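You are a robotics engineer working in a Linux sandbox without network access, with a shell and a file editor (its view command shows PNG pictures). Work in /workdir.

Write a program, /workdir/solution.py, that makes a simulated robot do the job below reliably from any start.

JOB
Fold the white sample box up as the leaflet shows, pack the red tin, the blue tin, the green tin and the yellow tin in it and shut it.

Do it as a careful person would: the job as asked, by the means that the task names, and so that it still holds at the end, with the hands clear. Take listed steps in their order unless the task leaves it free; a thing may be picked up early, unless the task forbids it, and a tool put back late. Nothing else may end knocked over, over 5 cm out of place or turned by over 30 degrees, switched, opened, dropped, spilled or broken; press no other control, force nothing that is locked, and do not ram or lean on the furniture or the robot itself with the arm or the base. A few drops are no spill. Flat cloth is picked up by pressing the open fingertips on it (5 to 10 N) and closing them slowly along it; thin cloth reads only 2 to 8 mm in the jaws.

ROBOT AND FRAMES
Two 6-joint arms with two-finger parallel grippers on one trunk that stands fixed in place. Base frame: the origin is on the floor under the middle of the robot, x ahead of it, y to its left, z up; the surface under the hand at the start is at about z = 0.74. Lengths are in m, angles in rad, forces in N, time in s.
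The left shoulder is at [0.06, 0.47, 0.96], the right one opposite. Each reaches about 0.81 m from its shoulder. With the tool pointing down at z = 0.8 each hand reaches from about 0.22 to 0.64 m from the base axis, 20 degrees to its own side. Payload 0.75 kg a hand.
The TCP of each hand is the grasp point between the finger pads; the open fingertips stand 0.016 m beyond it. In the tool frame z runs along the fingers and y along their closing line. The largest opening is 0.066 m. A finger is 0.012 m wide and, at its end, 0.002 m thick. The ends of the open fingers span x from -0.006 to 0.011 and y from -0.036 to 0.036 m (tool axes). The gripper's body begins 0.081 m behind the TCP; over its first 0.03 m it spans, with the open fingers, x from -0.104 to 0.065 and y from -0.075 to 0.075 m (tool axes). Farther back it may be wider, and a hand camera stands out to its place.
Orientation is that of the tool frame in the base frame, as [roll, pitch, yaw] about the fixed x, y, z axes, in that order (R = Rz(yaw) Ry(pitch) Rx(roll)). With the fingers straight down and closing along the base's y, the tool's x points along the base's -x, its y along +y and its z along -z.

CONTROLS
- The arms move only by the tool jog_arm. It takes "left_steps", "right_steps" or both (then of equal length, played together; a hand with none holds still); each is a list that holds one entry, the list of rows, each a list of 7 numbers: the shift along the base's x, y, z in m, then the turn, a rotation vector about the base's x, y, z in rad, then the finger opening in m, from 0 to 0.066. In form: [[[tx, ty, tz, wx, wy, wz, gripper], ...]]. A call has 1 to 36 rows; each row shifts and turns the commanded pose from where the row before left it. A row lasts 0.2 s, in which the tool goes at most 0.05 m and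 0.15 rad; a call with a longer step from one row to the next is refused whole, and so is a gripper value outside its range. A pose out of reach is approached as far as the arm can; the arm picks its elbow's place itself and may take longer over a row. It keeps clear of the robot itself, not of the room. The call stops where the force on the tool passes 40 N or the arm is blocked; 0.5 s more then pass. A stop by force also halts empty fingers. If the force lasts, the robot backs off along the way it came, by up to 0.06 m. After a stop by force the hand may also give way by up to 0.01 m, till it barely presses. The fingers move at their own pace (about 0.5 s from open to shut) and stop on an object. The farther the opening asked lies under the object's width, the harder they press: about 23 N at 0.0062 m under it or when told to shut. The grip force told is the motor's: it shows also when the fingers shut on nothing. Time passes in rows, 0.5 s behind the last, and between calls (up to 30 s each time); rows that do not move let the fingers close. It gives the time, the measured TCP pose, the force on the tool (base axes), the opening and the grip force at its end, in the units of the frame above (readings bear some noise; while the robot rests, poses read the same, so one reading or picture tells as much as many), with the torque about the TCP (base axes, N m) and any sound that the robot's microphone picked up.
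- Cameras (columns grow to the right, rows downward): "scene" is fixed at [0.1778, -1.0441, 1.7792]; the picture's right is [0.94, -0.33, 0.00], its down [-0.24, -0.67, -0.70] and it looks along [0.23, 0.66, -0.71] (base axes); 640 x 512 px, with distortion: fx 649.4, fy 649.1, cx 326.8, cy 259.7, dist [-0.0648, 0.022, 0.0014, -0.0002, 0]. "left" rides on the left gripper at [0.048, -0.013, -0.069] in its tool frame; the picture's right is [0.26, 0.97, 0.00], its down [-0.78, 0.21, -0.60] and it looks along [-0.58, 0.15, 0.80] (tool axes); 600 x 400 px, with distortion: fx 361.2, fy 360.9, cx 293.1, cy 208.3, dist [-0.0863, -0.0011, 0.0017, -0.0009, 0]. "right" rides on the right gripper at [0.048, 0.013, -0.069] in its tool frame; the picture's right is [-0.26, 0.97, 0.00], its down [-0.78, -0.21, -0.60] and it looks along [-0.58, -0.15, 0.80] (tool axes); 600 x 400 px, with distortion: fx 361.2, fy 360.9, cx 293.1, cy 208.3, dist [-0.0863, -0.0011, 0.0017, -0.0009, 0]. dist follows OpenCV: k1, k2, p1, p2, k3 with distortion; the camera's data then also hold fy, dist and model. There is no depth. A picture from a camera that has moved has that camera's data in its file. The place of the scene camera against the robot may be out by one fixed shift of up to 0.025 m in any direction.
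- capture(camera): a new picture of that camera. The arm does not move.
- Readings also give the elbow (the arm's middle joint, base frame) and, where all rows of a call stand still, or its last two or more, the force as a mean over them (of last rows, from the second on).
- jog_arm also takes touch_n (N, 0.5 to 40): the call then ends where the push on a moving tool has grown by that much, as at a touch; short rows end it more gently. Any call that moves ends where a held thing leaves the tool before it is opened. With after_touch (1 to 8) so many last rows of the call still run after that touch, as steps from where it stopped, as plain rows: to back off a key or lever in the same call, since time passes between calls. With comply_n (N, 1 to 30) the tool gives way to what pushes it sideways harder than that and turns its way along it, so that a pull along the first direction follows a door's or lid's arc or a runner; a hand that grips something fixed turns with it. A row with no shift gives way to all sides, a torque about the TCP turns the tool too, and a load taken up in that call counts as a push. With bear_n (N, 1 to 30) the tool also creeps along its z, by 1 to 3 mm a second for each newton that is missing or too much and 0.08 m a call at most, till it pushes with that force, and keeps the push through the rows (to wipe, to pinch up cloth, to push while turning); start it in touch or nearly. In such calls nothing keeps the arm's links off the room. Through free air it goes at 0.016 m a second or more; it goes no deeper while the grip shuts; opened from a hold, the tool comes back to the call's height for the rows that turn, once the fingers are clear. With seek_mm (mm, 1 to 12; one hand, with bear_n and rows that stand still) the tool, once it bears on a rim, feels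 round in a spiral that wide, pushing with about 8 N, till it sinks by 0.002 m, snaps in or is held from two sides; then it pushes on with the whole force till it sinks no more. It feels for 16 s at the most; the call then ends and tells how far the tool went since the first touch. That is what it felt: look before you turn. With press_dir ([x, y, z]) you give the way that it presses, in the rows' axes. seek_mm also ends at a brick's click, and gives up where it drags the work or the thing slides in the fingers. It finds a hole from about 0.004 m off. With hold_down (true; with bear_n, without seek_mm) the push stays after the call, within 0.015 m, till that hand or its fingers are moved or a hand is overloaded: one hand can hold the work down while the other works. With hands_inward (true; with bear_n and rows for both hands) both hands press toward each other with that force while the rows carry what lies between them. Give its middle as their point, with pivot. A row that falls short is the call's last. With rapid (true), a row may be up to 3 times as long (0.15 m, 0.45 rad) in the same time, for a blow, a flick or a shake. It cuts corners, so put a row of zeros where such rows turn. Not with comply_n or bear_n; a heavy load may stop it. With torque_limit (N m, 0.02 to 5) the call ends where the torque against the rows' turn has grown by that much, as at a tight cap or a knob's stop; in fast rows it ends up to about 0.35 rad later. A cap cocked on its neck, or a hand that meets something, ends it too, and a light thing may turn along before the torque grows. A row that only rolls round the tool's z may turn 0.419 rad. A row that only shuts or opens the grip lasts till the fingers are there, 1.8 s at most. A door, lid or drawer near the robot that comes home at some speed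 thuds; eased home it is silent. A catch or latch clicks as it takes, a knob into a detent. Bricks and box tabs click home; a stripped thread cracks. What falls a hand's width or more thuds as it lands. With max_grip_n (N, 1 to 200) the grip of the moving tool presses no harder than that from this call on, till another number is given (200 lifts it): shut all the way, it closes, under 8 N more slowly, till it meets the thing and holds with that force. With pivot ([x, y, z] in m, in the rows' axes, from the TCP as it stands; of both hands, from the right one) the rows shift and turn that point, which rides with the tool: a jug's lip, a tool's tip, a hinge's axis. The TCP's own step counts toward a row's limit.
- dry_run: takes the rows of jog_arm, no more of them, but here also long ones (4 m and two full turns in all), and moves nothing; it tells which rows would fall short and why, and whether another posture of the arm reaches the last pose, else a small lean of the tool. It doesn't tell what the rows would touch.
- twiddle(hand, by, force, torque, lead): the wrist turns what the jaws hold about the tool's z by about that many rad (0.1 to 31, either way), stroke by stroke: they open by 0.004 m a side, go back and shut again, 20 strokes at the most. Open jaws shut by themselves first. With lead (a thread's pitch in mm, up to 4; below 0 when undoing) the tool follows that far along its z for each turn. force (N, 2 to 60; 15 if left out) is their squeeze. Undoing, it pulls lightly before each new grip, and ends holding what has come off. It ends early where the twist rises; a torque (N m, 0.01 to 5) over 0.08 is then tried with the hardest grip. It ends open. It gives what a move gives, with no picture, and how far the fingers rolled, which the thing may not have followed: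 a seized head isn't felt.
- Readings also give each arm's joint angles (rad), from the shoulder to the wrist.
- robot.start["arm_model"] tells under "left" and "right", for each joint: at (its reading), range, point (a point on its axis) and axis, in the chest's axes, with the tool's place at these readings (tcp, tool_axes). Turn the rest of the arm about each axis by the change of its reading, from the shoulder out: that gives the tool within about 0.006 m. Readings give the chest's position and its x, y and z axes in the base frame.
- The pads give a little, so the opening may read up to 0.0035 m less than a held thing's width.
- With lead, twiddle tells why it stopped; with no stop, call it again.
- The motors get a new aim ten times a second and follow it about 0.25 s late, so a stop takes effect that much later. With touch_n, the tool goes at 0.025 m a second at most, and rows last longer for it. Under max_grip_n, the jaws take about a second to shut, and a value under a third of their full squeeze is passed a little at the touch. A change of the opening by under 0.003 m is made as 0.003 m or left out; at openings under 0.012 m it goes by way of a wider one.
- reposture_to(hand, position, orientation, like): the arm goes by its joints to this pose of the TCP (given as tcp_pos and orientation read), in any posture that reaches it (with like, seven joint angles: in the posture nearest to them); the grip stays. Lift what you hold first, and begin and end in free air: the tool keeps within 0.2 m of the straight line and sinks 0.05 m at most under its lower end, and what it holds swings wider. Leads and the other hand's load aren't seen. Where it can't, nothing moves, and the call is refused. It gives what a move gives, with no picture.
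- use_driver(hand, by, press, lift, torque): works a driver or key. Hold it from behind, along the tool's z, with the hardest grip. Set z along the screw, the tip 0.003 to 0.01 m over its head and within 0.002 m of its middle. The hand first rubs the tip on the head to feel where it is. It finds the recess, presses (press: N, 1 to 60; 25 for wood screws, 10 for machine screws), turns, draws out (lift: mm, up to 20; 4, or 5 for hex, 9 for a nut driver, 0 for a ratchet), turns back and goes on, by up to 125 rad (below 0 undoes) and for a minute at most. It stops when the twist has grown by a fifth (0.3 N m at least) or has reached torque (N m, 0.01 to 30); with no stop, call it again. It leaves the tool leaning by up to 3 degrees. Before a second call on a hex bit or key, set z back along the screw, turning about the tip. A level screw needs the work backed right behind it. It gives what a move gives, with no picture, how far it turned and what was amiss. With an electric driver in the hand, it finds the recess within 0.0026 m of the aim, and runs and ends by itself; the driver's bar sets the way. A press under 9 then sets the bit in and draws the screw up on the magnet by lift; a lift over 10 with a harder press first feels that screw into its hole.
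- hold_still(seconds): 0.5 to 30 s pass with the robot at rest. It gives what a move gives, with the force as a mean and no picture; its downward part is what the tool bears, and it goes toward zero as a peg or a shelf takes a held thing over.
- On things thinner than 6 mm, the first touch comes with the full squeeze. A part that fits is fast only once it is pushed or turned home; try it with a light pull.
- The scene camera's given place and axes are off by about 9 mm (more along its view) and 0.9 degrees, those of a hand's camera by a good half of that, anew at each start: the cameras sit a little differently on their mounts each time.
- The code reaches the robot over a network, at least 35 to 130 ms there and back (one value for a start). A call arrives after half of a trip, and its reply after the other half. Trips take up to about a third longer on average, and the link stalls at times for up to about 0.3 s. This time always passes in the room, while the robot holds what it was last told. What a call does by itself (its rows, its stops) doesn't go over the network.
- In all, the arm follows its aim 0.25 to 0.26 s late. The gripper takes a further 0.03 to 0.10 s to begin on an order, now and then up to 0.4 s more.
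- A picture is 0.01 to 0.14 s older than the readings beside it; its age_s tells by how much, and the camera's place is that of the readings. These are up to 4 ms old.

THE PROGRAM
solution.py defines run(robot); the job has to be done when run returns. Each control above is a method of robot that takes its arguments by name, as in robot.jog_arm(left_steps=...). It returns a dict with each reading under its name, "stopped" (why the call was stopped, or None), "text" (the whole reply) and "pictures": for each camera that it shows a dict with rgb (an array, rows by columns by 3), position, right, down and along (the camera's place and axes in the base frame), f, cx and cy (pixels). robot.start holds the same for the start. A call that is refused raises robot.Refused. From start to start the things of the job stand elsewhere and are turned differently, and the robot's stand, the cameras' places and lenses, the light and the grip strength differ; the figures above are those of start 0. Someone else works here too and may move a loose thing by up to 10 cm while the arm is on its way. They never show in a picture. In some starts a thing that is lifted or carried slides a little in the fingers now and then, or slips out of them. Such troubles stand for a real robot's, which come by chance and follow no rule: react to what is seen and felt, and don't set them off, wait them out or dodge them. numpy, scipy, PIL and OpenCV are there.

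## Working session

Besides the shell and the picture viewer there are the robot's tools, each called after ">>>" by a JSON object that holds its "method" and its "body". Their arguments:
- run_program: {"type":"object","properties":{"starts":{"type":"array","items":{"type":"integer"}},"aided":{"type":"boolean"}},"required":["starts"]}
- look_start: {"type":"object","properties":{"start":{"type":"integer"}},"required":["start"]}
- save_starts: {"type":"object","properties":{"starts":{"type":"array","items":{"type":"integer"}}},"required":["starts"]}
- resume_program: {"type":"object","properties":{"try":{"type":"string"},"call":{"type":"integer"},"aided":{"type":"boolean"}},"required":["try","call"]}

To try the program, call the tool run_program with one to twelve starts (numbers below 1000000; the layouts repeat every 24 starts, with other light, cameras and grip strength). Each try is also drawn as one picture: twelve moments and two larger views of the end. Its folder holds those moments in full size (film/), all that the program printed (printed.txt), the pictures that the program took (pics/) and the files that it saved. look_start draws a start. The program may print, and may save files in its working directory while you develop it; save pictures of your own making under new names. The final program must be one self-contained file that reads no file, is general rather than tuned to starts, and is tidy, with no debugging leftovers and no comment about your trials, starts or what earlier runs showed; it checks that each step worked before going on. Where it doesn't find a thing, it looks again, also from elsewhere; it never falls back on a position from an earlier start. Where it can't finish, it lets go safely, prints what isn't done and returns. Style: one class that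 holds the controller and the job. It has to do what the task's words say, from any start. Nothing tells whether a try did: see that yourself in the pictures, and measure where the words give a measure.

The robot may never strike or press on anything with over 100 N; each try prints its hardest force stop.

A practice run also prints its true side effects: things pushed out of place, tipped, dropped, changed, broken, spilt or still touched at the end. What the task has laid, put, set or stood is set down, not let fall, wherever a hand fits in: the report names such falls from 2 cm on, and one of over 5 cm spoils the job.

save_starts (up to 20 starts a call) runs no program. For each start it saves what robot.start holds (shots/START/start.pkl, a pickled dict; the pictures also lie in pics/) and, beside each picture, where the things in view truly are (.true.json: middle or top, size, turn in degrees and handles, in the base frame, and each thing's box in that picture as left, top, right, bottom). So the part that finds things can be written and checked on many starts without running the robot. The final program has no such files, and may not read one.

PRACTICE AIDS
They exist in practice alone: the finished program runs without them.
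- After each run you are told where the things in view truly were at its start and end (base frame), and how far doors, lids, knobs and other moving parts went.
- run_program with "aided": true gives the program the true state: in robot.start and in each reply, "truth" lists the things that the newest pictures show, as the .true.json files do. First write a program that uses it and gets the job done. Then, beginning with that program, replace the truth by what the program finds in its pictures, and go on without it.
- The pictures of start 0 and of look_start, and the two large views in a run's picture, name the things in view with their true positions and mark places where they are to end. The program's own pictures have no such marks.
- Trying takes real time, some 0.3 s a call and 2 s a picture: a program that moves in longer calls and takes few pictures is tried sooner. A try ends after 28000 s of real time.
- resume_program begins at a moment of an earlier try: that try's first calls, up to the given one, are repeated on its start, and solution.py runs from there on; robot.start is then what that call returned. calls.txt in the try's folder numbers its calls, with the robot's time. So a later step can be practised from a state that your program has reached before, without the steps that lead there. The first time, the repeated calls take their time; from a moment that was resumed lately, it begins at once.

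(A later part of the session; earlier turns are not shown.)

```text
truly, at the start (base frame, m): white sample box middle [0.393, -0.001, 0.741], turned 13.0 degrees; red tin middle [0.358, -0.239, 0.754], turned -113.0 degrees; white sample box inside top [0.393, 0.001, 0.743], turned 13.0 degrees; blue tin middle [0.434, -0.253, 0.754], turned -104.0 degrees; green tin middle [0.511, -0.268, 0.754], turned -95.0 degrees; yellow tin middle [0.588, -0.282, 0.754], turned -86.0 degrees; white sample box back wall middle [0.37, 0.098, 0.741], turned to -0.0 degrees (shut 90.0, open 0.0); white sample box left side middle [0.285, -0.027, 0.741], turned to 0.0 degrees (shut 90.0, open 0.0); white sample box left back ear middle [0.262, 0.071, 0.741], turned to 0.0 degrees (shut 90.0, open 0.0); white sample box right side middle [0.502, 0.025, 0.741], turned to 0.0 degrees (shut 90.0, open 0.0); white sample box front wall middle [0.417, -0.099, 0.741], turned to -0.0 degrees (shut 90.0, open 0.0); white sample box right back ear middle [0.478, 0.123, 0.741], turned to 0.0 degrees (shut 90.0, open 0.0); white sample box lid middle [0.348, 0.191, 0.741], turned to -0.0 degrees (shut 90.0, open 0.0); white sample box left front ear middle [0.309, -0.126, 0.741], turned to -0.0 degrees (shut 90.0, open 0.0); white sample box wall top middle [0.422, -0.122, 0.741], turned to -0.0 degrees (shut 90.0, open 0.0); white sample box left lid wing middle [0.248, 0.17, 0.741], turned to 0.0 degrees (shut 90.0, open 0.0)
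truly, at the end (base frame, m): white sample box inside top [0.405, -0.003, 0.743], turned 2.0 degrees; folded blue t-shirt middle [0.487, 0.473, 0.769], turned -89.0 degrees; green cloth middle [0.46, -0.464, 0.758], its own corners [[0.438, -0.356, 0.741], [0.443, -0.473, 0.745], [0.451, -0.629, 0.741], [0.55, -0.396, 0.741]], 38% lying open; folded blue t-shirt middle [0.492, 0.477, 0.749], turned -91.0 degrees; tin carrier middle [0.473, -0.26, 0.743], turned -101.0 degrees; white sample box wall top middle [0.408, -0.083, 0.781], turned to 80.3 degrees (shut 90.0, open 0.0); white sample box front wall middle [0.408, -0.086, 0.761], turned to 89.3 degrees (shut 90.0, open 0.0); white sample box back wall middle [0.402, 0.078, 0.761], turned to 86.9 degrees (shut 90.0, open 0.0); white sample box inner wall middle [0.408, -0.079, 0.763], turned to 98.5 degrees (shut 90.0, open 0.0); white sample box lid flap middle [0.408, -0.075, 0.761], turned to 84.8 degrees (shut 90.0, open 0.0)
truly, parts that move: white sample box back wall turns from 90 (shut) to 0 (open) degrees: -0 at the start, -0 to 90.7 on the way, 86.9 at the end; white sample box left side turns from 90 (shut) to 0 (open) degrees: 0 at the start, 0 to 151.7 on the way, 90 at the end; white sample box left back ear turns from 90 (shut) to 0 (open) degrees: 0 at the start, -45.6 to 142.7 on the way, 89.3 at the end; white sample box right side turns from 90 (shut) to 0 (open) degrees: 0 at the start, 0 to 143.4 on the way, 90 at the end; white sample box front wall turns from 90 (shut) to 0 (open) degrees: -0 at the start, -0 to 90.3 on the way, 89.3 at the end; white sample box right back ear turns from 90 (shut) to 0 (open) degrees: 0 at the start, -37.9 to 140.8 on the way, 89.3 at the end; white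 sample box lid turns from 90 (shut) to 0 (open) degrees: -0 at the start, -0.1 to 94.6 on the way, 94.6 at the end; white sample box left front ear turns from 90 (shut) to 0 (open) degrees: -0 at the start, -45.7 to 140.7 on the way, 89.5 at the end
The box is folded, packed and shut.

start 143: the program ran to its end; ended at 1680 s after 455 calls; force stops 0; side effects: none; picture: runs/098_start143/film.png
truly, at the start (base frame, m): white sample box middle [0.377, -0.001, 0.741], turned -21.0 degrees; red tin middle [0.568, -0.239, 0.754], turned 84.0 degrees; white sample box inside top [0.377, 0.001, 0.743], turned -21.0 degrees; blue tin middle [0.49, -0.248, 0.754], turned 93.0 degrees; green tin middle [0.413, -0.257, 0.754], turned 102.0 degrees; yellow tin middle [0.335, -0.265, 0.754], turned 111.0 degrees; white sample box left side middle [0.273, 0.039, 0.741], turned to 0.0 degrees (shut 90.0, open 0.0); white sample box back wall middle [0.413, 0.093, 0.741], turned to -0.0 degrees (shut 90.0, open 0.0); white sample box front wall middle [0.34, -0.095, 0.741], turned to -0.0 degrees (shut 90.0, open 0.0); white sample box wall top middle [0.331, -0.117, 0.741], turned to -0.0 degrees (shut 90.0, open 0.0); green cloth middle [0.46, -0.464, 0.758], its own corners [[0.438, -0.356, 0.741], [0.443, -0.473, 0.745], [0.451, -0.629, 0.741], [0.55, -0.396, 0.741]], 38% lying open; white sample box left back ear middle [0.31, 0.133, 0.741], turned to 0.0 degrees (shut 90.0, open 0.0); white sample box left front ear middle [0.236, -0.056, 0.741], turned to 0.0 degrees (shut 90.0, open 0.0); white sample box right side middle [0.48, -0.042, 0.741], turned to 0.0 degrees (shut 90.0, open 0.0); white sample box inner wall middle [0.323, -0.138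, 0.741], turned to -0.0 degrees (shut 90.0, open 0.0); white sample box right back ear middle [0.516, 0.052, 0.741], turned to 0.0 degrees (shut 90.0, open 0.0)
truly, at the end (base frame, m): white sample box inside top [0.4, -0.003, 0.743], turned 1.0 degrees; green cloth middle [0.46, -0.464, 0.758], its own corners [[0.438, -0.356, 0.741], [0.443, -0.473, 0.745], [0.451, -0.629, 0.741], [0.55, -0.396, 0.741]], 38% lying open; folded blue t-shirt middle [0.487, 0.473, 0.769], turned -89.0 degrees; folded blue t-shirt middle [0.492, 0.477, 0.749], turned -91.0 degrees; tin carrier middle [0.452, -0.252, 0.743], turned 96.0 degrees; white sample box wall top middle [0.401, -0.083, 0.781], turned to 80.8 degrees (shut 90.0, open 0.0); white sample box front wall middle [0.401, -0.087, 0.761], turned to 89.3 degrees (shut 90.0, open 0.0); white sample box inner wall middle [0.401, -0.08, 0.762], turned to 98.1 degrees (shut 90.0, open 0.0); white sample box back wall middle [0.399, 0.078, 0.761], turned to 87.0 degrees (shut 90.0, open 0.0); white sample box lid flap middle [0.401, -0.075, 0.759], turned to 84.2 degrees (shut 90.0, open 0.0)
truly, parts that move: white sample box left side turns from 90 (shut) to 0 (open) degrees: 0 at the start, 0 to 149.7 on the way, 90.1 at the end; white sample box back wall turns from 90 (shut) to 0 (open) degrees: -0 at the start, -0 to 90.7 on the way, 87 at the end; white sample box front wall turns from 90 (shut) to 0 (open) degrees: -0 at the start, -0 to 90.6 on the way, 89.3 at the end; white sample box wall top turns from 90 (shut) to 0 (open) degrees: -0 at the start, -0 to 96.8 on the way, 80.8 at the end; white sample box left back ear turns from 90 (shut) to 0 (open) degrees: 0 at the start, -40.9 to 141.5 on the way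, 89.3 at the end; white sample box left front ear turns from 90 (shut) to 0 (open) degrees: 0 at the start, -40.9 to 142 on the way, 89.5 at the end; white sample box right side turns from 90 (shut) to 0 (open) degrees: 0 at the start, 0 to 143.3 on the way, 90.1 at the end; white sample box inner wall turns from 90 (shut) to 0 (open) degrees: -0 at the start, -0 to 107.2 on the way, 98.1 at the end
The box is folded, packed and shut.

start 144: the program ran to its end; ended at 1753 s after 466 calls; force stops 1, the hardest at 40 N; side effects: none; picture: runs/098_start144/film.png
truly, at the start (base frame, m): white sample box middle [0.427, 0.019, 0.741], turned 24.0 degrees; red tin middle [0.343, -0.239, 0.754], turned -101.0 degrees; white sample box inside top [0.426, 0.021, 0.743], turned 24.0 degrees; blue tin middle [0.421, -0.238, 0.754], turned -92.0 degrees; green tin middle [0.499, -0.237, 0.754], turned -83.0 degrees; yellow tin middle [0.577, -0.236, 0.754], turned -74.0 degrees; white sample box left back ear middle [0.285, 0.065, 0.741], turned to 0.0 degrees (shut 90.0, open 0.0); white sample box back wall middle [0.385, 0.111, 0.741], turned to -0.0 degrees (shut 90.0, open 0.0); white sample box left side middle [0.326, -0.027, 0.741], turned to 0.0 degrees (shut 90.0, open 0.0); white sample box left lid wing middle [0.252, 0.159, 0.741], turned to 0.0 degrees (shut 90.0, open 0.0); white sample box lid middle [0.346, 0.199, 0.741], turned to -0.0 degrees (shut 90.0, open 0.0); white sample box front wall middle [0.469, -0.073, 0.741], turned to -0.0 degrees (shut 90.0, open 0.0); white sample box left front ear middle [0.368, -0.12, 0.741], turned to 0.0 degrees (shut 90.0, open 0.0); white sample box right back ear middle [0.487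, 0.156, 0.741], turned to 0.0 degrees (shut 90.0, open 0.0); white sample box right side middle [0.528, 0.065, 0.741], turned to 0.0 degrees (shut 90.0, open 0.0); white sample box wall top middle [0.478, -0.094, 0.741], turned to -0.0 degrees (shut 90.0, open 0.0)
truly, at the end (base frame, m): white sample box inside top [0.409, -0.006, 0.743], turned 1.0 degrees; green cloth middle [0.51, -0.464, 0.758], its own corners [[0.488, -0.356, 0.741], [0.493, -0.473, 0.745], [0.501, -0.629, 0.741], [0.6, -0.396, 0.741]], 38% lying open; folded blue t-shirt middle [0.537, 0.472, 0.769], turned -89.0 degrees; tin carrier middle [0.46, -0.237, 0.743], turned -89.0 degrees; folded blue t-shirt middle [0.542, 0.477, 0.749], turned -91.0 degrees; white sample box wall top middle [0.41, -0.086, 0.781], turned to 80.7 degrees (shut 90.0, open 0.0); white sample box front wall middle [0.41, -0.089, 0.761], turned to 89.3 degrees (shut 90.0, open 0.0); white sample box inner wall middle [0.41, -0.082, 0.762], turned to 98.1 degrees (shut 90.0, open 0.0); white sample box back wall middle [0.408, 0.075, 0.761], turned to 86.9 degrees (shut 90.0, open 0.0); white sample box lid flap middle [0.41, -0.077, 0.759], turned to 84.2 degrees (shut 90.0, open 0.0)
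truly, parts that move: white sample box left back ear turns from 90 (shut) to 0 (open) degrees: 0 at the start, -42.7 to 142 on the way, 89.3 at the end; white sample box back wall turns from 90 (shut) to 0 (open) degrees: -0 at the start, -0 to 90.7 on the way, 86.9 at the end; white sample box left side turns from 90 (shut) to 0 (open) degrees: 0 at the start, 0 to 150.9 on the way, 90 at the end; white sample box left lid wing turns from 90 (shut) to 0 (open) degrees: 0 at the start, 0 to 156.7 on the way, 89.4 at the end; white sample box lid turns from 90 (shut) to 0 (open) degrees: -0 at the start, -0 to 95.2 on the way, 95.2 at the end; white sample box front wall turns from 90 (shut) to 0 (open) degrees: -0 at the start, -0 to 90.7 on the way, 89.3 at the end; white sample box left front ear turns from 90 (shut) to 0 (open) degrees: 0 at the start, -42.8 to 141.8 on the way, 89.5 at the end; white sample box right back ear turns from 90 (shut) to 0 (open) degrees: 0 at the start, -37.6 to 141.2 on the way, 89.3 at the end
The box is folded, packed and shut.

start 145: the program ran to its end; ended at 1290 s after 336 calls; force stops 0; side effects: none; picture: runs/098_start145/film.png
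truly, at the start (base frame, m): white sample box middle [0.413, -0.017, 0.741], turned 22.0 degrees; red tin middle [0.554, -0.224, 0.754], turned 93.0 degrees; white sample box inside top [0.412, -0.015, 0.743], turned 22.0 degrees; blue tin middle [0.478, -0.244, 0.754], turned 102.0 degrees; green tin middle [0.403, -0.264, 0.754], turned 111.0 degrees; yellow tin middle [0.328, -0.284, 0.754], turned 120.0 degrees; white sample box back wall middle [0.375, 0.077, 0.741], turned to -0.0 degrees (shut 90.0, open 0.0); white sample box left back ear middle [0.273, 0.036, 0.741], turned to 0.0 degrees (shut 90.0, open 0.0); white sample box left side middle [0.31, -0.058, 0.741], turned to 0.0 degrees (shut 90.0, open 0.0); white sample box lid middle [0.34, 0.166, 0.741], turned to -0.0 degrees (shut 90.0, open 0.0); white sample box left lid wing middle [0.244, 0.131, 0.741], turned to 0.0 degrees (shut 90.0, open 0.0); white sample box right back ear middle [0.479, 0.117, 0.741], turned to 0.0 degrees (shut 90.0, open 0.0); white sample box right side middle [0.516, 0.024, 0.741], turned to 0.0 degrees (shut 90.0, open 0.0); white sample box front wall middle [0.45, -0.111, 0.741], turned to -0.0 degrees (shut 90.0, open 0.0); white sample box right lid wing middle [0.433, 0.206, 0.741], turned to 0.0 degrees (shut 90.0, open 0.0); tin carrier middle [0.441, -0.254, 0.743], turned 105.0 degrees
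truly, at the end (base frame, m): white sample box middle [0.408, -0.008, 0.741], turned 4.0 degrees; red tin middle [0.554, -0.224, 0.754], turned 93.0 degrees; white sample box inside top [0.408, -0.006, 0.743], turned 4.0 degrees; blue tin middle [0.478, -0.244, 0.754], turned 102.0 degrees; green tin middle [0.403, -0.264, 0.754], turned 111.0 degrees; yellow tin middle [0.328, -0.284, 0.754], turned 120.0 degrees; white sample box lid flap middle [0.395, 0.166, 0.924], turned to -1.3 degrees (shut 90.0, open 0.0); folded blue t-shirt middle [0.487, 0.473, 0.769], turned -89.0 degrees; green cloth middle [0.46, -0.464, 0.758], its own corners [[0.438, -0.356, 0.741], [0.443, -0.473, 0.745], [0.451, -0.629, 0.741], [0.55, -0.396, 0.741]], 38% lying open; white sample box lid middle [0.398, 0.131, 0.839], turned to 26.0 degrees (shut 90.0, open 0.0); folded blue t-shirt middle [0.492, 0.477, 0.749], turned -91.0 degrees; white sample box left lid wing middle [0.307, 0.113, 0.846], turned to 71.8 degrees (shut 90.0, open 0.0); tin carrier middle [0.441, -0.254, 0.743], turned 105.0 degrees; white sample box right lid wing middle [0.485, 0.125, 0.847], turned to 93.3 degrees (shut 90.0, open 0.0); white sample box wall top middle [0.414, -0.086, 0.781], turned to 79.1 degrees (shut 90.0, open 0.0); white sample box front wall middle [0.414, -0.089, 0.761], turned to 89.4 degrees (shut 90.0, open 0.0)
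truly, parts that move: white sample box back wall turns from 90 (shut) to 0 (open) degrees: -0 at the start, -0.3 to 61.3 on the way, 42 at the end; white sample box left back ear turns from 90 (shut) to 0 (open) degrees: 0 at the start, -40.5 to 142.5 on the way, 85.9 at the end; white sample box left side turns from 90 (shut) to 0 (open) degrees: 0 at the start, 0 to 149.7 on the way, 90.3 at the end; white sample box lid turns from 90 (shut) to 0 (open) degrees: -0 at the start, -0 to 44.3 on the way, 26 at the end; white sample box left lid wing turns from 90 (shut) to 0 (open) degrees: 0 at the start, 0 to 127.9 on the way, 71.8 at the end; white sample box right back ear turns from 90 (shut) to 0 (open) degrees: 0 at the start, -36.6 to 139.9 on the way, 85.2 at the end; white sample box right side turns from 90 (shut) to 0 (open) degrees: 0 at the start, 0 to 144.5 on the way, 89.7 at the end; white sample box front wall turns from 90 (shut) to 0 (open) degrees: -0 at the start, -0 to 90.5 on the way, 89.4 at the end
The box is not packed and shut: the left hand has no room for its work.

start 147: the program ran to its end; ended at 1737 s after 464 calls; force stops 0; side effects: none; picture: runs/098_start147/film.png
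truly, at the start (base frame, m): white sample box middle [0.464, 0.0, 0.741], turned -12.0 degrees; red tin middle [0.367, -0.243, 0.754], turned -102.0 degrees; white sample box inside top [0.464, 0.002, 0.743], turned -12.0 degrees; blue tin middle [0.445, -0.242, 0.754], turned -93.0 degrees; green tin middle [0.523, -0.242, 0.754], turned -84.0 degrees; yellow tin middle [0.601, -0.241, 0.754], turned -75.0 degrees; white sample box left side middle [0.355, 0.024, 0.741], turned to 0.0 degrees (shut 90.0, open 0.0); white sample box left back ear middle [0.378, 0.122, 0.741], turned to 0.0 degrees (shut 90.0, open 0.0); white sample box left front ear middle [0.334, -0.076, 0.741], turned to 0.0 degrees (shut 90.0, open 0.0); white sample box back wall middle [0.486, 0.099, 0.741], turned to -0.0 degrees (shut 90.0, open 0.0); white sample box front wall middle [0.442, -0.099, 0.741], turned to -0.0 degrees (shut 90.0, open 0.0); green cloth middle [0.51, -0.414, 0.758], its own corners [[0.488, -0.306, 0.741], [0.493, -0.423, 0.745], [0.501, -0.579, 0.741], [0.6, -0.345, 0.741]], 38% lying open; tin carrier middle [0.484, -0.242, 0.743], turned -90.0 degrees; white sample box wall top middle [0.437, -0.121, 0.741], turned to 0.0 degrees (shut 90.0, open 0.0); white sample box inner wall middle [0.432, -0.143, 0.741], turned to 0.0 degrees (shut 90.0, open 0.0); white sample box left lid wing middle [0.408, 0.217, 0.741], turned to 0.0 degrees (shut 90.0, open 0.0)
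truly, at the end (base frame, m): white sample box inside top [0.411, -0.003, 0.743], turned -2.0 degrees; green cloth middle [0.51, -0.414, 0.758], its own corners [[0.488, -0.306, 0.741], [0.493, -0.423, 0.745], [0.501, -0.579, 0.741], [0.6, -0.345, 0.741]], 38% lying open; tin carrier middle [0.484, -0.242, 0.743], turned -90.0 degrees; folded blue t-shirt middle [0.536, 0.523, 0.769], turned -89.0 degrees; folded blue t-shirt middle [0.542, 0.527, 0.749], turned -91.0 degrees; white sample box wall top middle [0.409, -0.083, 0.781], turned to 80.9 degrees (shut 90.0, open 0.0); white sample box front wall middle [0.409, -0.086, 0.761], turned to 89.3 degrees (shut 90.0, open 0.0); white sample box inner wall middle [0.409, -0.079, 0.762], turned to 98.0 degrees (shut 90.0, open 0.0); white sample box back wall middle [0.413, 0.078, 0.761], turned to 86.8 degrees (shut 90.0, open 0.0); white sample box lid flap middle [0.409, -0.075, 0.763], turned to 85.2 degrees (shut 90.0, open 0.0)
truly, parts that move: white sample box left side turns from 90 (shut) to 0 (open) degrees: 0 at the start, 0 to 149.8 on the way, 90 at the end; white sample box left back ear turns from 90 (shut) to 0 (open) degrees: 0 at the start, -41.8 to 142.2 on the way, 89.3 at the end; white sample box left front ear turns from 90 (shut) to 0 (open) degrees: 0 at the start, -41.8 to 141.1 on the way, 89.5 at the end; white sample box back wall turns from 90 (shut) to 0 (open) degrees: -0 at the start, -0 to 90.7 on the way, 86.8 at the end; white sample box front wall turns from 90 (shut) to 0 (open) degrees: -0 at the start, -0 to 90 on the way, 89.3 at the end; white sample box wall top turns from 90 (shut) to 0 (open) degrees: 0 at the start, 0 to 97.7 on the way, 80.9 at the end; white sample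 box inner wall turns from 90 (shut) to 0 (open) degrees: 0 at the start, 0 to 105.9 on the way, 98 at the end; white sample box left lid wing turns from 90 (shut) to 0 (open) degrees: 0 at the start, 0 to 167.2 on the way, 93.2 at the end
The box is folded, packed and shut.

start 148: the program ran to its end; ended at 1695 s after 467 calls; force stops 0; side effects: none; picture: runs/098_start148/film.png
truly, at the start (base frame, m): white sample box middle [0.351, 0.042, 0.741], turned -1.0 degrees; red tin middle [0.317, -0.244, 0.754], turned -99.0 degrees; white sample box inside top [0.351, 0.044, 0.743], turned -1.0 degrees; blue tin middle [0.395, -0.24, 0.754], turned -90.0 degrees; green tin middle [0.473, -0.236, 0.754], turned -81.0 degrees; yellow tin middle [0.551, -0.231, 0.754], turned -72.0 degrees; green cloth middle [0.46, -0.414, 0.758], its own corners [[0.438, -0.306, 0.741], [0.443, -0.423, 0.745], [0.451, -0.579, 0.741], [0.55, -0.345, 0.741]], 38% lying open; tin carrier middle [0.434, -0.238, 0.743], turned -87.0 degrees; white sample box left side middle [0.24, 0.044, 0.741], turned to 0.0 degrees (shut 90.0, open 0.0); white sample box left back ear middle [0.242, 0.145, 0.741], turned to 0.0 degrees (shut 90.0, open 0.0); white sample box left front ear middle [0.238, -0.058, 0.741], turned to 0.0 degrees (shut 90.0, open 0.0); white sample box inner wall middle [0.348, -0.104, 0.741], turned to -0.0 degrees (shut 90.0, open 0.0); white sample box front wall middle [0.349, -0.059, 0.741], turned to -0.0 degrees (shut 90.0, open 0.0); white sample box back wall middle [0.353, 0.144, 0.741], turned to -0.0 degrees (shut 90.0, open 0.0); white sample box wall top middle [0.348, -0.082, 0.741], turned to -0.0 degrees (shut 90.0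, open 0.0); white sample box right side middle [0.462, 0.04, 0.741], turned to 0.0 degrees (shut 90.0, open 0.0)
truly, at the end (base frame, m): white sample box inside top [0.407, 0.004, 0.743], turned 1.0 degrees; green cloth middle [0.46, -0.414, 0.758], its own corners [[0.438, -0.306, 0.741], [0.443, -0.423, 0.745], [0.451, -0.579, 0.741], [0.55, -0.345, 0.741]], 38% lying open; folded blue t-shirt middle [0.486, 0.523, 0.769], turned -89.0 degrees; tin carrier middle [0.434, -0.238, 0.743], turned -87.0 degrees; folded blue t-shirt middle [0.492, 0.527, 0.749], turned -91.0 degrees; white sample box wall top middle [0.408, -0.076, 0.781], turned to 80.3 degrees (shut 90.0, open 0.0); white sample box back wall middle [0.405, 0.085, 0.761], turned to 86.9 degrees (shut 90.0, open 0.0); white sample box front wall middle [0.408, -0.08, 0.761], turned to 89.3 degrees (shut 90.0, open 0.0); white sample box inner wall middle [0.408, -0.073, 0.763], turned to 98.5 degrees (shut 90.0, open 0.0); white sample box lid flap middle [0.408, -0.068, 0.76], turned to 84.3 degrees (shut 90.0, open 0.0); leaflet middle [0.733, -0.335, 0.873], turned -96.0 degrees
truly, parts that move: white sample box left side turns from 90 (shut) to 0 (open) degrees: 0 at the start, 0 to 149.9 on the way, 89.9 at the end; white sample box left back ear turns from 90 (shut) to 0 (open) degrees: 0 at the start, -41.9 to 142 on the way, 89.3 at the end; white sample box left front ear turns from 90 (shut) to 0 (open) degrees: 0 at the start, -41.9 to 141 on the way, 89.5 at the end; white sample box inner wall turns from 90 (shut) to 0 (open) degrees: -0 at the start, -0 to 109.3 on the way, 98.5 at the end; white sample box front wall turns from 90 (shut) to 0 (open) degrees: -0 at the start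, -0 to 90.1 on the way, 89.3 at the end; white sample box back wall turns from 90 (shut) to 0 (open) degrees: -0 at the start, -0.1 to 90.7 on the way, 86.9 at the end; white sample box wall top turns from 90 (shut) to 0 (open) degrees: -0 at the start, -0 to 95.6 on the way, 80.3 at the end; white sample box right side turns from 90 (shut) to 0 (open) degrees: 0 at the start, 0 to 144.4 on the way, 89.8 at the end
The box is folded, packed and shut.

start 149: the program ran to its end; ended at 1775 s after 479 calls; force stops 1, the hardest at 40 N; side effects: none; picture: runs/098_start149/film.png
truly, at the start (base frame, m): white sample box middle [0.45, 0.019, 0.743], turned 19.0 degrees; red tin middle [0.548, -0.272, 0.754], turned 68.0 degrees; white sample box inside top [0.449, 0.021, 0.744], turned 19.0 degrees; blue tin middle [0.471, -0.258, 0.754], turned 77.0 degrees; green tin middle [0.394, -0.244, 0.754], turned 86.0 degrees; yellow tin middle [0.318, -0.23, 0.754], turned 95.0 degrees; white sample box left back ear middle [0.312, 0.077, 0.742], turned to 0.2 degrees (shut 90.0, open 0.0); white sample box left side middle [0.345, -0.018, 0.742], turned to 0.0 degrees (shut 90.0, open 0.0); green cloth middle [0.46, -0.464, 0.758], its own corners [[0.438, -0.356, 0.741], [0.443, -0.473, 0.745], [0.451, -0.629, 0.741], [0.55, -0.395, 0.741]], 38% lying open; white sample box back wall middle [0.416, 0.115, 0.742], turned to 0.1 degrees (shut 90.0, open 0.0); tin carrier middle [0.433, -0.251, 0.743], turned 80.0 degrees; white sample box left lid wing middle [0.287, 0.174, 0.742], turned to 0.1 degrees (shut 90.0, open 0.0); white sample box lid middle [0.384, 0.205, 0.742], turned to 0.2 degrees (shut 90.0, open 0.0); white sample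 box left front ear middle [0.379, -0.114, 0.743], turned to -0.0 degrees (shut 90.0, open 0.0); white sample box front wall middle [0.483, -0.076, 0.743], turned to -0.1 degrees (shut 90.0, open 0.0); white sample box right back ear middle [0.521, 0.151, 0.743], turned to -0.0 degrees (shut 90.0, open 0.0)
truly, at the end (base frame, m): white sample box inside top [0.408, -0.005, 0.743], turned 2.0 degrees; folded blue t-shirt middle [0.486, 0.473, 0.769], turned -89.0 degrees; green cloth middle [0.46, -0.464, 0.758], its own corners [[0.438, -0.356, 0.741], [0.443, -0.473, 0.745], [0.451, -0.629, 0.741], [0.55, -0.395, 0.741]], 38% lying open; folded blue t-shirt middle [0.492, 0.477, 0.749], turned -91.0 degrees; tin carrier middle [0.433, -0.251, 0.743], turned 80.0 degrees; white sample box wall top middle [0.411, -0.085, 0.781], turned to 80.3 degrees (shut 90.0, open 0.0); white sample box front wall middle [0.412, -0.089, 0.761], turned to 89.3 degrees (shut 90.0, open 0.0); white sample box inner wall middle [0.411, -0.082, 0.763], turned to 98.5 degrees (shut 90.0, open 0.0); white sample box back wall middle [0.405, 0.076, 0.761], turned to 87.0 degrees (shut 90.0, open 0.0); white sample box lid flap middle [0.411, -0.077, 0.759], turned to 84.0 degrees (shut 90.0, open 0.0)
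truly, parts that move: white sample box left back ear turns from 90 (shut) to 0 (open) degrees: 0.2 at the start, -41 to 141.4 on the way, 89.3 at the end; white sample box left side turns from 90 (shut) to 0 (open) degrees: 0 at the start, 0 to 149.4 on the way, 89.9 at the end; white sample box back wall turns from 90 (shut) to 0 (open) degrees: 0.1 at the start, 0 to 90.7 on the way, 87 at the end; white sample box left lid wing turns from 90 (shut) to 0 (open) degrees: 0.1 at the start, 0.1 to 168.1 on the way, 96.5 at the end; white sample box lid turns from 90 (shut) to 0 (open) degrees: 0.2 at the start, 0 to 95.5 on the way, 95.4 at the end; white sample box left front ear turns from 90 (shut) to 0 (open) degrees: -0 at the start, -41 to 141.4 on the way, 89.5 at the end; white sample box front wall turns from 90 (shut) to 0 (open) degrees: -0.1 at the start, -0.4 to 90.3 on the way, 89.3 at the end; white sample box right back ear turns from 90 (shut) to 0 (open) degrees: -0 at the start, -36.2 to 142 on the way, 89.3 at the end
The box is folded, packed and shut.

start 155: the program ran to its end; ended at 2048 s after 555 calls; force stops 1, the hardest at 40 N; side effects: none; picture: runs/098_start155/film.png
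truly, at the start (base frame, m): white sample box middle [0.433, 0.001, 0.742], turned -27.0 degrees; red tin middle [0.57, -0.244, 0.754], turned 84.0 degrees; white sample box inside top [0.434, 0.002, 0.744], turned -27.0 degrees; blue tin middle [0.492, -0.252, 0.754], turned 93.0 degrees; green tin middle [0.415, -0.26, 0.754], turned 102.0 degrees; yellow tin middle [0.337, -0.268, 0.754], turned 111.0 degrees; white sample box left side middle [0.334, 0.051, 0.742], turned to 0.2 degrees (shut 90.0, open 0.0); white sample box left back ear middle [0.379, 0.14, 0.742], turned to -0.0 degrees (shut 90.0, open 0.0); white sample box left front ear middle [0.288, -0.041, 0.742], turned to 0.5 degrees (shut 90.0, open 0.0); white sample box back wall middle [0.479, 0.091, 0.742], turned to -0.4 degrees (shut 90.0, open 0.0); green cloth middle [0.46, -0.464, 0.758], its own corners [[0.438, -0.356, 0.741], [0.443, -0.473, 0.745], [0.451, -0.629, 0.741], [0.55, -0.395, 0.741]], 38% lying open; white sample box front wall middle [0.388, -0.09, 0.742], turned to 0.1 degrees (shut 90.0, open 0.0); tin carrier middle [0.454, -0.256, 0.743], turned 96.0 degrees; white sample box wall top middle [0.377, -0.11, 0.742], turned to 0.0 degrees (shut 90.0, open 0.0); white sample box inner wall middle [0.367, -0.13, 0.742], turned to 0.0 degrees (shut 90.0, open 0.0); white sample box left lid wing middle [0.432, 0.225, 0.742], turned to 0.1 degrees (shut 90.0, open 0.0)
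truly, at the end (base frame, m): white sample box inside top [0.397, -0.011, 0.743], turned 1.0 degrees; green cloth middle [0.46, -0.464, 0.758], its own corners [[0.438, -0.356, 0.741], [0.443, -0.473, 0.745], [0.451, -0.629, 0.741], [0.55, -0.395, 0.741]], 38% lying open; folded blue t-shirt middle [0.486, 0.473, 0.769], turned -89.0 degrees; folded blue t-shirt middle [0.492, 0.477, 0.749], turned -91.0 degrees; tin carrier middle [0.454, -0.256, 0.743], turned 96.0 degrees; white sample box wall top middle [0.398, -0.091, 0.781], turned to 80.5 degrees (shut 90.0, open 0.0); white sample box front wall middle [0.398, -0.094, 0.761], turned to 89.3 degrees (shut 90.0, open 0.0); white sample box inner wall middle [0.398, -0.087, 0.762], turned to 98.3 degrees (shut 90.0, open 0.0); white sample box lid flap middle [0.398, -0.083, 0.759], turned to 84.1 degrees (shut 90.0, open 0.0); white sample box back wall middle [0.397, 0.07, 0.761], turned to 87.0 degrees (shut 90.0, open 0.0)
truly, parts that move: white sample box left side turns from 90 (shut) to 0 (open) degrees: 0.2 at the start, 0.2 to 150.5 on the way, 90.1 at the end; white sample box left back ear turns from 90 (shut) to 0 (open) degrees: -0 at the start, -41.7 to 141.2 on the way, 89.3 at the end; white sample box left front ear turns from 90 (shut) to 0 (open) degrees: 0.5 at the start, -41.8 to 140.6 on the way, 89.5 at the end; white sample box back wall turns from 90 (shut) to 0 (open) degrees: -0.4 at the start, -1.2 to 90.6 on the way, 87 at the end; white sample box front wall turns from 90 (shut) to 0 (open) degrees: 0.1 at the start, -0 to 90.1 on the way, 89.3 at the end; white sample box wall top turns from 90 (shut) to 0 (open) degrees: 0 at the start, 0 to 97.1 on the way, 80.5 at the end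; white sample box inner wall turns from 90 (shut) to 0 (open) degrees: 0 at the start, -0.6 to 109.1 on the way, 98.3 at the end; white sample box left lid wing turns from 90 (shut) to 0 (open) degrees: 0.1 at the start, 0.1 to 172 on the way, 95.4 at the end
The box is folded, packed and shut.

start 164: the program ran to its end; ended at 1823 s after 505 calls; force stops 0; side effects: none; picture: runs/098_start164/film.png
truly, at the start (base frame, m): white sample box middle [0.436, -0.022, 0.742], turned -23.0 degrees; red tin middle [0.296, -0.266, 0.754], turned -96.0 degrees; white sample box inside top [0.436, -0.02, 0.744], turned -23.0 degrees; blue tin middle [0.374, -0.258, 0.754], turned -87.0 degrees; green tin middle [0.452, -0.25, 0.754], turned -78.0 degrees; yellow tin middle [0.529, -0.242, 0.754], turned -69.0 degrees; white sample box left side middle [0.333, 0.022, 0.742], turned to 0.1 degrees (shut 90.0, open 0.0); white sample box left front ear middle [0.293, -0.073, 0.742], turned to 0.1 degrees (shut 90.0, open 0.0); white sample box left back ear middle [0.373, 0.114, 0.742], turned to -0.0 degrees (shut 90.0, open 0.0); white sample box front wall middle [0.396, -0.115, 0.742], turned to -0.0 degrees (shut 90.0, open 0.0); white sample box back wall middle [0.475, 0.071, 0.742], turned to -0.2 degrees (shut 90.0, open 0.0); white sample box wall top middle [0.387, -0.136, 0.742], turned to -0.0 degrees (shut 90.0, open 0.0); white sample box inner wall middle [0.378, -0.157, 0.742], turned to -0.0 degrees (shut 90.0, open 0.0); white sample box right side middle [0.538, -0.065, 0.743], turned to 0.0 degrees (shut 90.0, open 0.0); white sample box left lid wing middle [0.42, 0.202, 0.742], turned to 0.0 degrees (shut 90.0,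 open 0.0); white sample box right front ear middle [0.498, -0.16, 0.743], turned to -0.0 degrees (shut 90.0, open 0.0)
truly, at the end (base frame, m): white sample box inside top [0.404, -0.013, 0.743], turned 1.0 degrees; green cloth middle [0.46, -0.464, 0.758], its own corners [[0.438, -0.356, 0.741], [0.443, -0.473, 0.745], [0.451, -0.629, 0.741], [0.55, -0.395, 0.741]], 38% lying open; folded blue t-shirt middle [0.486, 0.473, 0.769], turned -89.0 degrees; tin carrier middle [0.413, -0.254, 0.743], turned -84.0 degrees; folded blue t-shirt middle [0.492, 0.477, 0.749], turned -91.0 degrees; white sample box wall top middle [0.406, -0.093, 0.781], turned to 81.6 degrees (shut 90.0, open 0.0); white sample box front wall middle [0.406, -0.097, 0.761], turned to 89.3 degrees (shut 90.0, open 0.0); white sample box inner wall middle [0.406, -0.09, 0.762], turned to 97.2 degrees (shut 90.0, open 0.0); white sample box lid flap middle [0.406, -0.085, 0.76], turned to 84.3 degrees (shut 90.0, open 0.0); white sample box back wall middle [0.402, 0.068, 0.761], turned to 86.9 degrees (shut 90.0, open 0.0)
truly, parts that move: white sample box left side turns from 90 (shut) to 0 (open) degrees: 0.1 at the start, 0.1 to 150.7 on the way, 90.3 at the end; white sample box left front ear turns from 90 (shut) to 0 (open) degrees: 0.1 at the start, -42.7 to 141.3 on the way, 89.5 at the end; white sample box left back ear turns from 90 (shut) to 0 (open) degrees: -0 at the start, -42.6 to 142.3 on the way, 89.3 at the end; white sample box front wall turns from 90 (shut) to 0 (open) degrees: -0 at the start, -0 to 90 on the way, 89.3 at the end; white sample box back wall turns from 90 (shut) to 0 (open) degrees: -0.2 at the start, -0.4 to 90.7 on the way, 86.9 at the end;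 white sample box wall top turns from 90 (shut) to 0 (open) degrees: -0 at the start, -0 to 98.2 on the way, 81.6 at the end; white sample box inner wall turns from 90 (shut) to 0 (open) degrees: -0 at the start, -0 to 104.5 on the way, 97.2 at the end; white sample box right side turns from 90 (shut) to 0 (open) degrees: 0 at the start, 0 to 143.8 on the way, 90.2 at the end
The box is folded, packed and shut.
```

```bash
cd /workdir; cat runs/098_start145/printed.txt | tail -20; tail -40 runs/098_start145/calls.txt | cut -c1-220; ls runs/098_start145/pics | tail -12
```

```text
The box is not packed and shut: the left hand has no room for its work.
297 1109.7 s jog_arm
298 1109.8 s capture
299 1115.6 s jog_arm
300 1124.6 s jog_arm
301 1130.7 s jog_arm
302 1134.4 s jog_arm
303 1134.5 s capture
304 1140.1 s jog_arm
305 1140.2 s capture
306 1157.3 s jog_arm
307 1165.4 s jog_arm
308 1172.5 s jog_arm
309 1179.2 s jog_arm
310 1179.4 s capture
311 1185.0 s jog_arm
312 1185.1 s capture
313 1201.2 s jog_arm
314 1201.4 s capture
315 1208.8 s jog_arm
316 1217.7 s jog_arm
317 1223.8 s jog_arm
318 1227.7 s jog_arm
319 1227.8 s capture
320 1233.5 s jog_arm
321 1233.6 s capture
322 1249.0 s jog_arm
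323 1251.6 s jog_arm
324 1255.8 s jog_arm
325 1260.5 s jog_arm
326 1260.6 s capture
327 1263.2 s jog_arm
328 1263.4 s capture
329 1272.4 s jog_arm
330 1274.7 s jog_arm
331 1275.9 s jog_arm
332 1278.8 s jog_arm
333 1278.9 s capture
334 1282.7 s jog_arm
335 1285.4 s jog_arm
336 1289.5 s jog_arm
364_left.json
364_left.png
370_left.json
370_left.png
372_left.json
372_left.png
377_right.json
377_right.png
379_right.json
379_right.png
384_left.json
384_left.png
```

View /workdir/runs/098_start145/film.png

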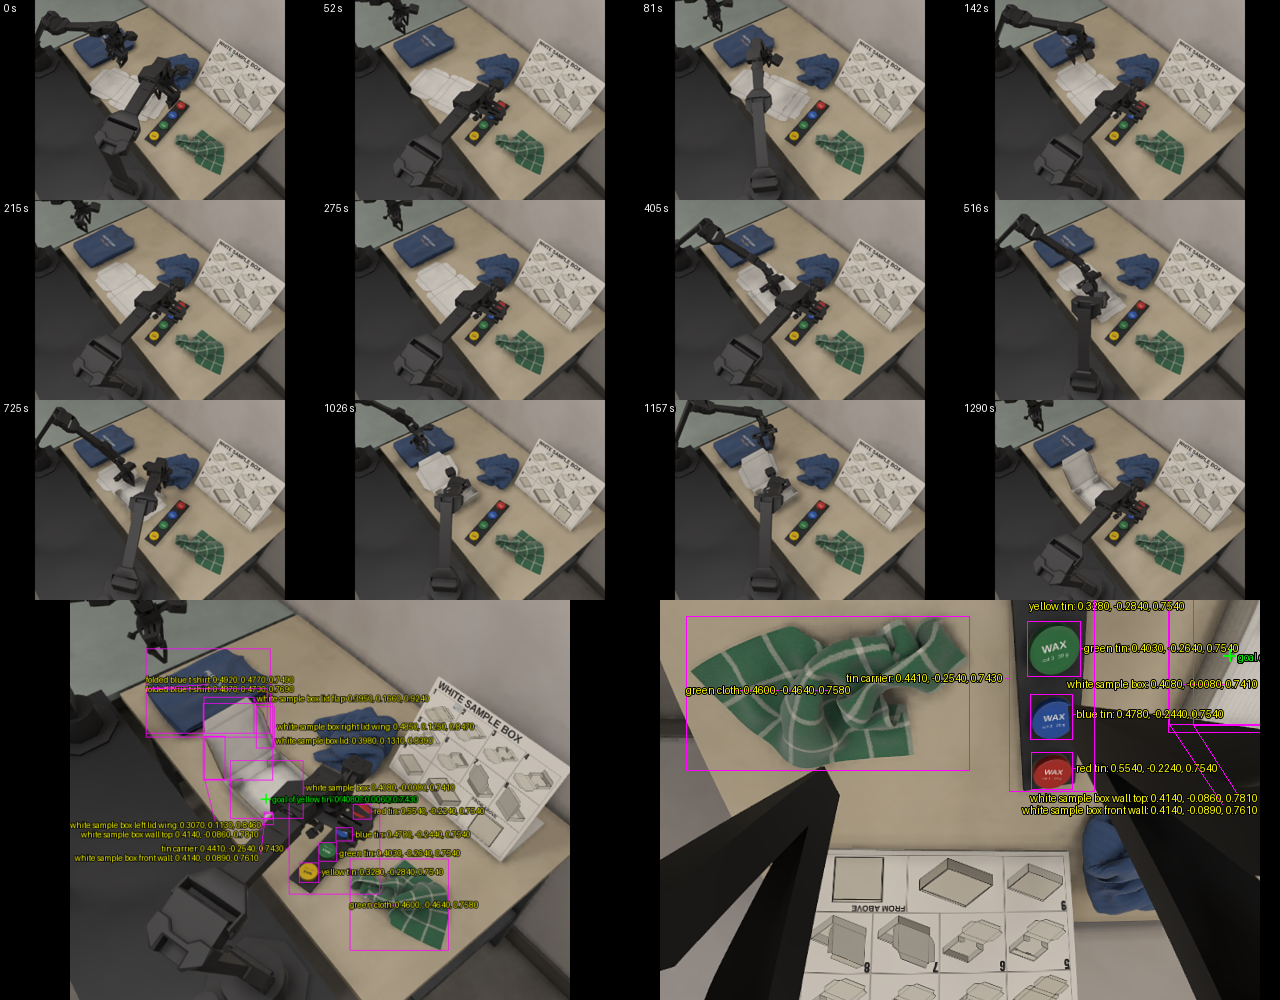

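```bash
cd /workdir && grep -n "no room for its work\|Hemmed\|    def " solution.py
```

```text
95:class Hemmed(Unfinished):
102:    def __init__(self, robot):
125:    def turn(vector):
133:    def turn_vector(matrix):
137:    def unit(vector):
140:    def pointing(self, azimuth, tilt, roll=0.0):
145:    def tool_axes(self, along, closing):
150:    def links(self, hand, q):
160:    def solve(self, hand, tcp, axes):
173:    def joints(self, hand):
178:    def tip(self, hand, q=None, calibration=None):
185:    def joints_for(self, hand, place, axes):
192:    def camera(self, hand, q=None, calibration=None):
200:    def joint_room(q):
206:    def call(self, name, **arguments):
213:    def lead(self, hand, q, way, force):
229:    def drive(self, tracks, rest=0, **options):
245:    def play(self, aims, options):
280:    def take_over(self, hand):
291:    def steps_to(self, aim, start):
300:    def row(self, hand, start, end):
304:    def rounded(self, hand, row):
310:    def line(self, hand, poses, step):
323:    def move(self, hand, *poses, step=0.006, **options):
327:    def press(self, hand, force):
331:    def swing(self, hand, stations, grip):
344:    def hand_distance(self, points, pose, opening):
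355:    def hand_points(pose, opening):
363:    def card_points(self, moving=None):
370:    def arm_gap(self, q, grip):
381:    def room_gap(self, points):
388:    def free_gap(self, hand, q, grip, card):
395:    def ease(self, hand, place, axes, grip, card):
405:    def around(self, azimuth, tilt, spread=(40, 15)):
411:    def choose(self, hand, wishes, path, moving=None, enough=0.012):
426:            raise Hemmed(f"the {hand} hand has no room for its work")
429:    def route(self, hand, end, grip):
433:        def raised(q, height, back):
454:            raise Hemmed(f"no free way for the {hand} hand")
457:    def travel(self, hand, place, axes, grip=None):
462:            raise Hemmed(f"a place is out of the {hand} hand's reach")
465:    def park(self, hand):
473:    def clear(self):
479:    def build_blank(self):
481:        def mirrored(outline):
523:    def panels(self, fold=None):
537:    def outside(self, panel, points):
544:    def at(self, x, y, z):
548:    def in_box(self, point):
552:    def folded(self, angles):
559:    def panel_pose(self, name, degrees):
564:    def on(self, name, point, degrees=None):
569:    def panel_axes(self, name, degrees=None):
572:    def face(self, name, degrees=None):
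576:    def angle(self, name):
579:    def expect(self, angles):
582:    def box_yaw(self):
588:    def project(view, points):
601:    def pick(image, pixels, beyond=0):
606:    def snap(self, hand):
609:    def make_view(self, hand, picture):
625:    def hands_mask(self, view):
640:    def edges(self, view, chosen=slice(None), fold=None, shift=0 * Z):
672:    def match_edges(self, view, image, reach, chosen=slice(None)):
692:    def edge_misses(self, view, points, panel, found, across):
705:    def fit_box(self, views, image, reaches, shift, lift, bend=0, slack=0, chosen=slice(None)):
739:    def edge_evidence(view):
752:    def support(self, view, chosen, folds, shifts, blur):
764:    def search(self, views, chosen, ranges, blur=3, trust=5):
783:    def carried(self, names):
787:    def refit(self, views, touched, far, trust):
805:    def recognise(self, views):
827:    def find_blank(self, view, yaws):
853:    def find_cloth(self, views):
869:    def fit_mount(self, hand, views):
885:        def outline(shift):
902:    def sight_blank(self, view, turn):
916:    def fit_arms(self, views, mounts):
925:        def misses(values):
945:    def calibrate(self, views):
963:    def viewpoint(self, hand, target, axes, distance):
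968:    def point_camera(self, hand, target, azimuth, slant, distance):
972:        def path(sight):
979:    def sights(self, hand, panels):
991:    def look(self, hand, panels=("floor",), sights=None):
995:            with contextlib.suppress(Hemmed):
1003:    def watch(self):
1008:    def look_for_blank(self):
1022:    def survey_poses(self, hand, count, seed):
1042:    def survey(self, count):
1055:    def get_ready(self):
1061:    def lay_out(self):
1070:    def bring_blank(self):
1079:    def finger_at(point, axes, toward, opening=OPEN):
1083:    def corner_at(self, point, axes, toward, opening=OPEN):
1088:    def shifted(pose, shift):
1092:    def dwell(pose, seconds):
1095:    def work(self, hand, poses, step=0.006, **options):
1104:    def perform(self, hand, wishes, path, step=0.006, moving=None):
1112:    def lift_off(self, hand, height=0.05):
1117:    def back_off(self, first):
1128:    def dragging(self, places, axes):
1136:    def reaching(self, hand, place, tilt):
1141:    def slide_blank(self):
1159:    def slide_tray(self):
1164:        def path(axes):
1172:    def in_place(self, allowed):
1175:    def place_box(self, hand, allowed=0.014):
1189:    def holds(self, hand, x, y):
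1193:    def hold(self, hand, x, y):
1209:    def pull_cloth(self, hand, place):
1211:        def path(axes):
1226:    def grip_ear(self, name):
1230:        def under(axes, y, push):
1233:        def behind(axes, angle, push, point=(113, 108), opening=0.036):
1237:        def path(axes):
1252:    def draw_blank(self, pin):
1257:        def path(axes):
1276:    def unhook_cloth(self, cloth):
1288:    def free_blank(self):
1310:            except (Stopped, Hemmed):
1314:    def achieve(self, what, hand, spot, panels, plan, *arguments, tries=6, effort=1.0):
1338:    def side_wishes(self, hand, sign, tilt=30):
1342:    def pry_side(self, hand, name, sign):
1347:        def pose(axes, depth, angle, push=0, lift=0):
1351:        def stages(axes, first, last, count):
1354:        def path(axes):
1366:    def sweep_side(self, hand, name, sign):
1370:        def pose(axes, angle, push=0):
1377:        def path(axes):
1387:    def crease_side(self, hand, name, sign):
1391:        def pose(axes, angle, push=0, off=0):
1395:        def path(axes):
1407:    def lift_side(self, which):
1413:    def fold_side(self, which):
1417:        def plan():
1427:    def turn_ear(self, hand, name, side, bent=148, rest=85):
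1432:        def pose(axes, ear, wall, opening=0.001):
1436:        def path(axes):
1450:    def fold_ear(self, end, which):
1459:    def front_at(angles):
1462:    def front_rolled(self):
1465:    def pry_front(self, hand):
1469:        def pose(axes, depth, angle, push=0, lift=0):
1474:        def path(axes):
1485:    def raise_front(self, hand):
1490:        def pose(axes, angles, push, y=-140):
1495:        def path(axes):
1508:    def roll_front(self, hand):
1517:        def between(axes, near, far):
1522:        def on_inner(angles, off=0):
1526:        def behind(axes, angles, off=0):
1529:        def gaping(axes, angle, off):
1533:        def astride(axes, angles, height, off):
1538:        def approach(axes):
1546:        def path(axes):
1555:    def over_front(self, axes, height, opening, push):
1560:    def rocking(self, axes, height, force):
1566:    def squeeze_front(self, hand, axes, height):
1577:    def seat_front(self, hand, axes):
1589:    def lock_front(self, hand):
1607:    def fold_front(self):
1608:        def plan():
1622:    def lid_at(back, lid, flap=None):
1625:    def pry_lid(self, hand):
1627:        def pose(axes, depth, angle, push=0.0, lift=0):
1633:        def lift(axes):
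1643:    def pull_lid(self, hand):
1648:        def pose(axes, back, lid, opening=0.0, pull=0, y=262):
1653:        def path(axes):
1663:    def push_back(self, hand):
1668:        def pose(name, y, back, lid, off=5, push=0):
1680:    def fold_back(self):
1681:        def plan():
1689:    def twist(self, hand, name, point, bent, rest, lean=0):
1693:        def pose(axes, angles, opening=0.001):
1698:        def turning(axes, first, last, count):
1702:        def path(axes):
1712:    def clip_wing(self, hand, name, sign):
1716:        def pose(axes, wing, inset, off=0, lid=upright):
1726:        def path(axes):
1737:    def twist_wing(self, hand, name, sign):
1740:    def fold_wing(self, which):
1743:        def plan():
1749:    def twist_flap(self, hand):
1752:    def fold_flap(self):
1754:        def plan():
1761:    def sight_tins(self, view):
1781:    def find_tin(self, colour):
1796:    def pick_tin(self, colour, goal):
1800:        def squared(axes):
1803:        def path(axes):
1822:    def has_tin(self):
1825:    def put_tin(self, colour, axes):
1840:    def let_tin_go(self):
1845:    def set_tin_down(self):
1853:    def pack_tin(self, colour):
1874:    def on_lid(self, axes, back, lid, height=60, off=0, push=0, down=0):
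1881:    def brace_front(self):
1886:    def lower_lid(self):
1890:        def path(axes):
1900:    def tuck_flap(self, lid_axes):
1904:        def poses(*stages):
1915:    def press_lid(self, axes):
1922:    def shut_lid(self):
1947:    def steps(self):
1968:    def let_go(self):
1974:    def do(self, step):
1982:    def do_job(self):
```

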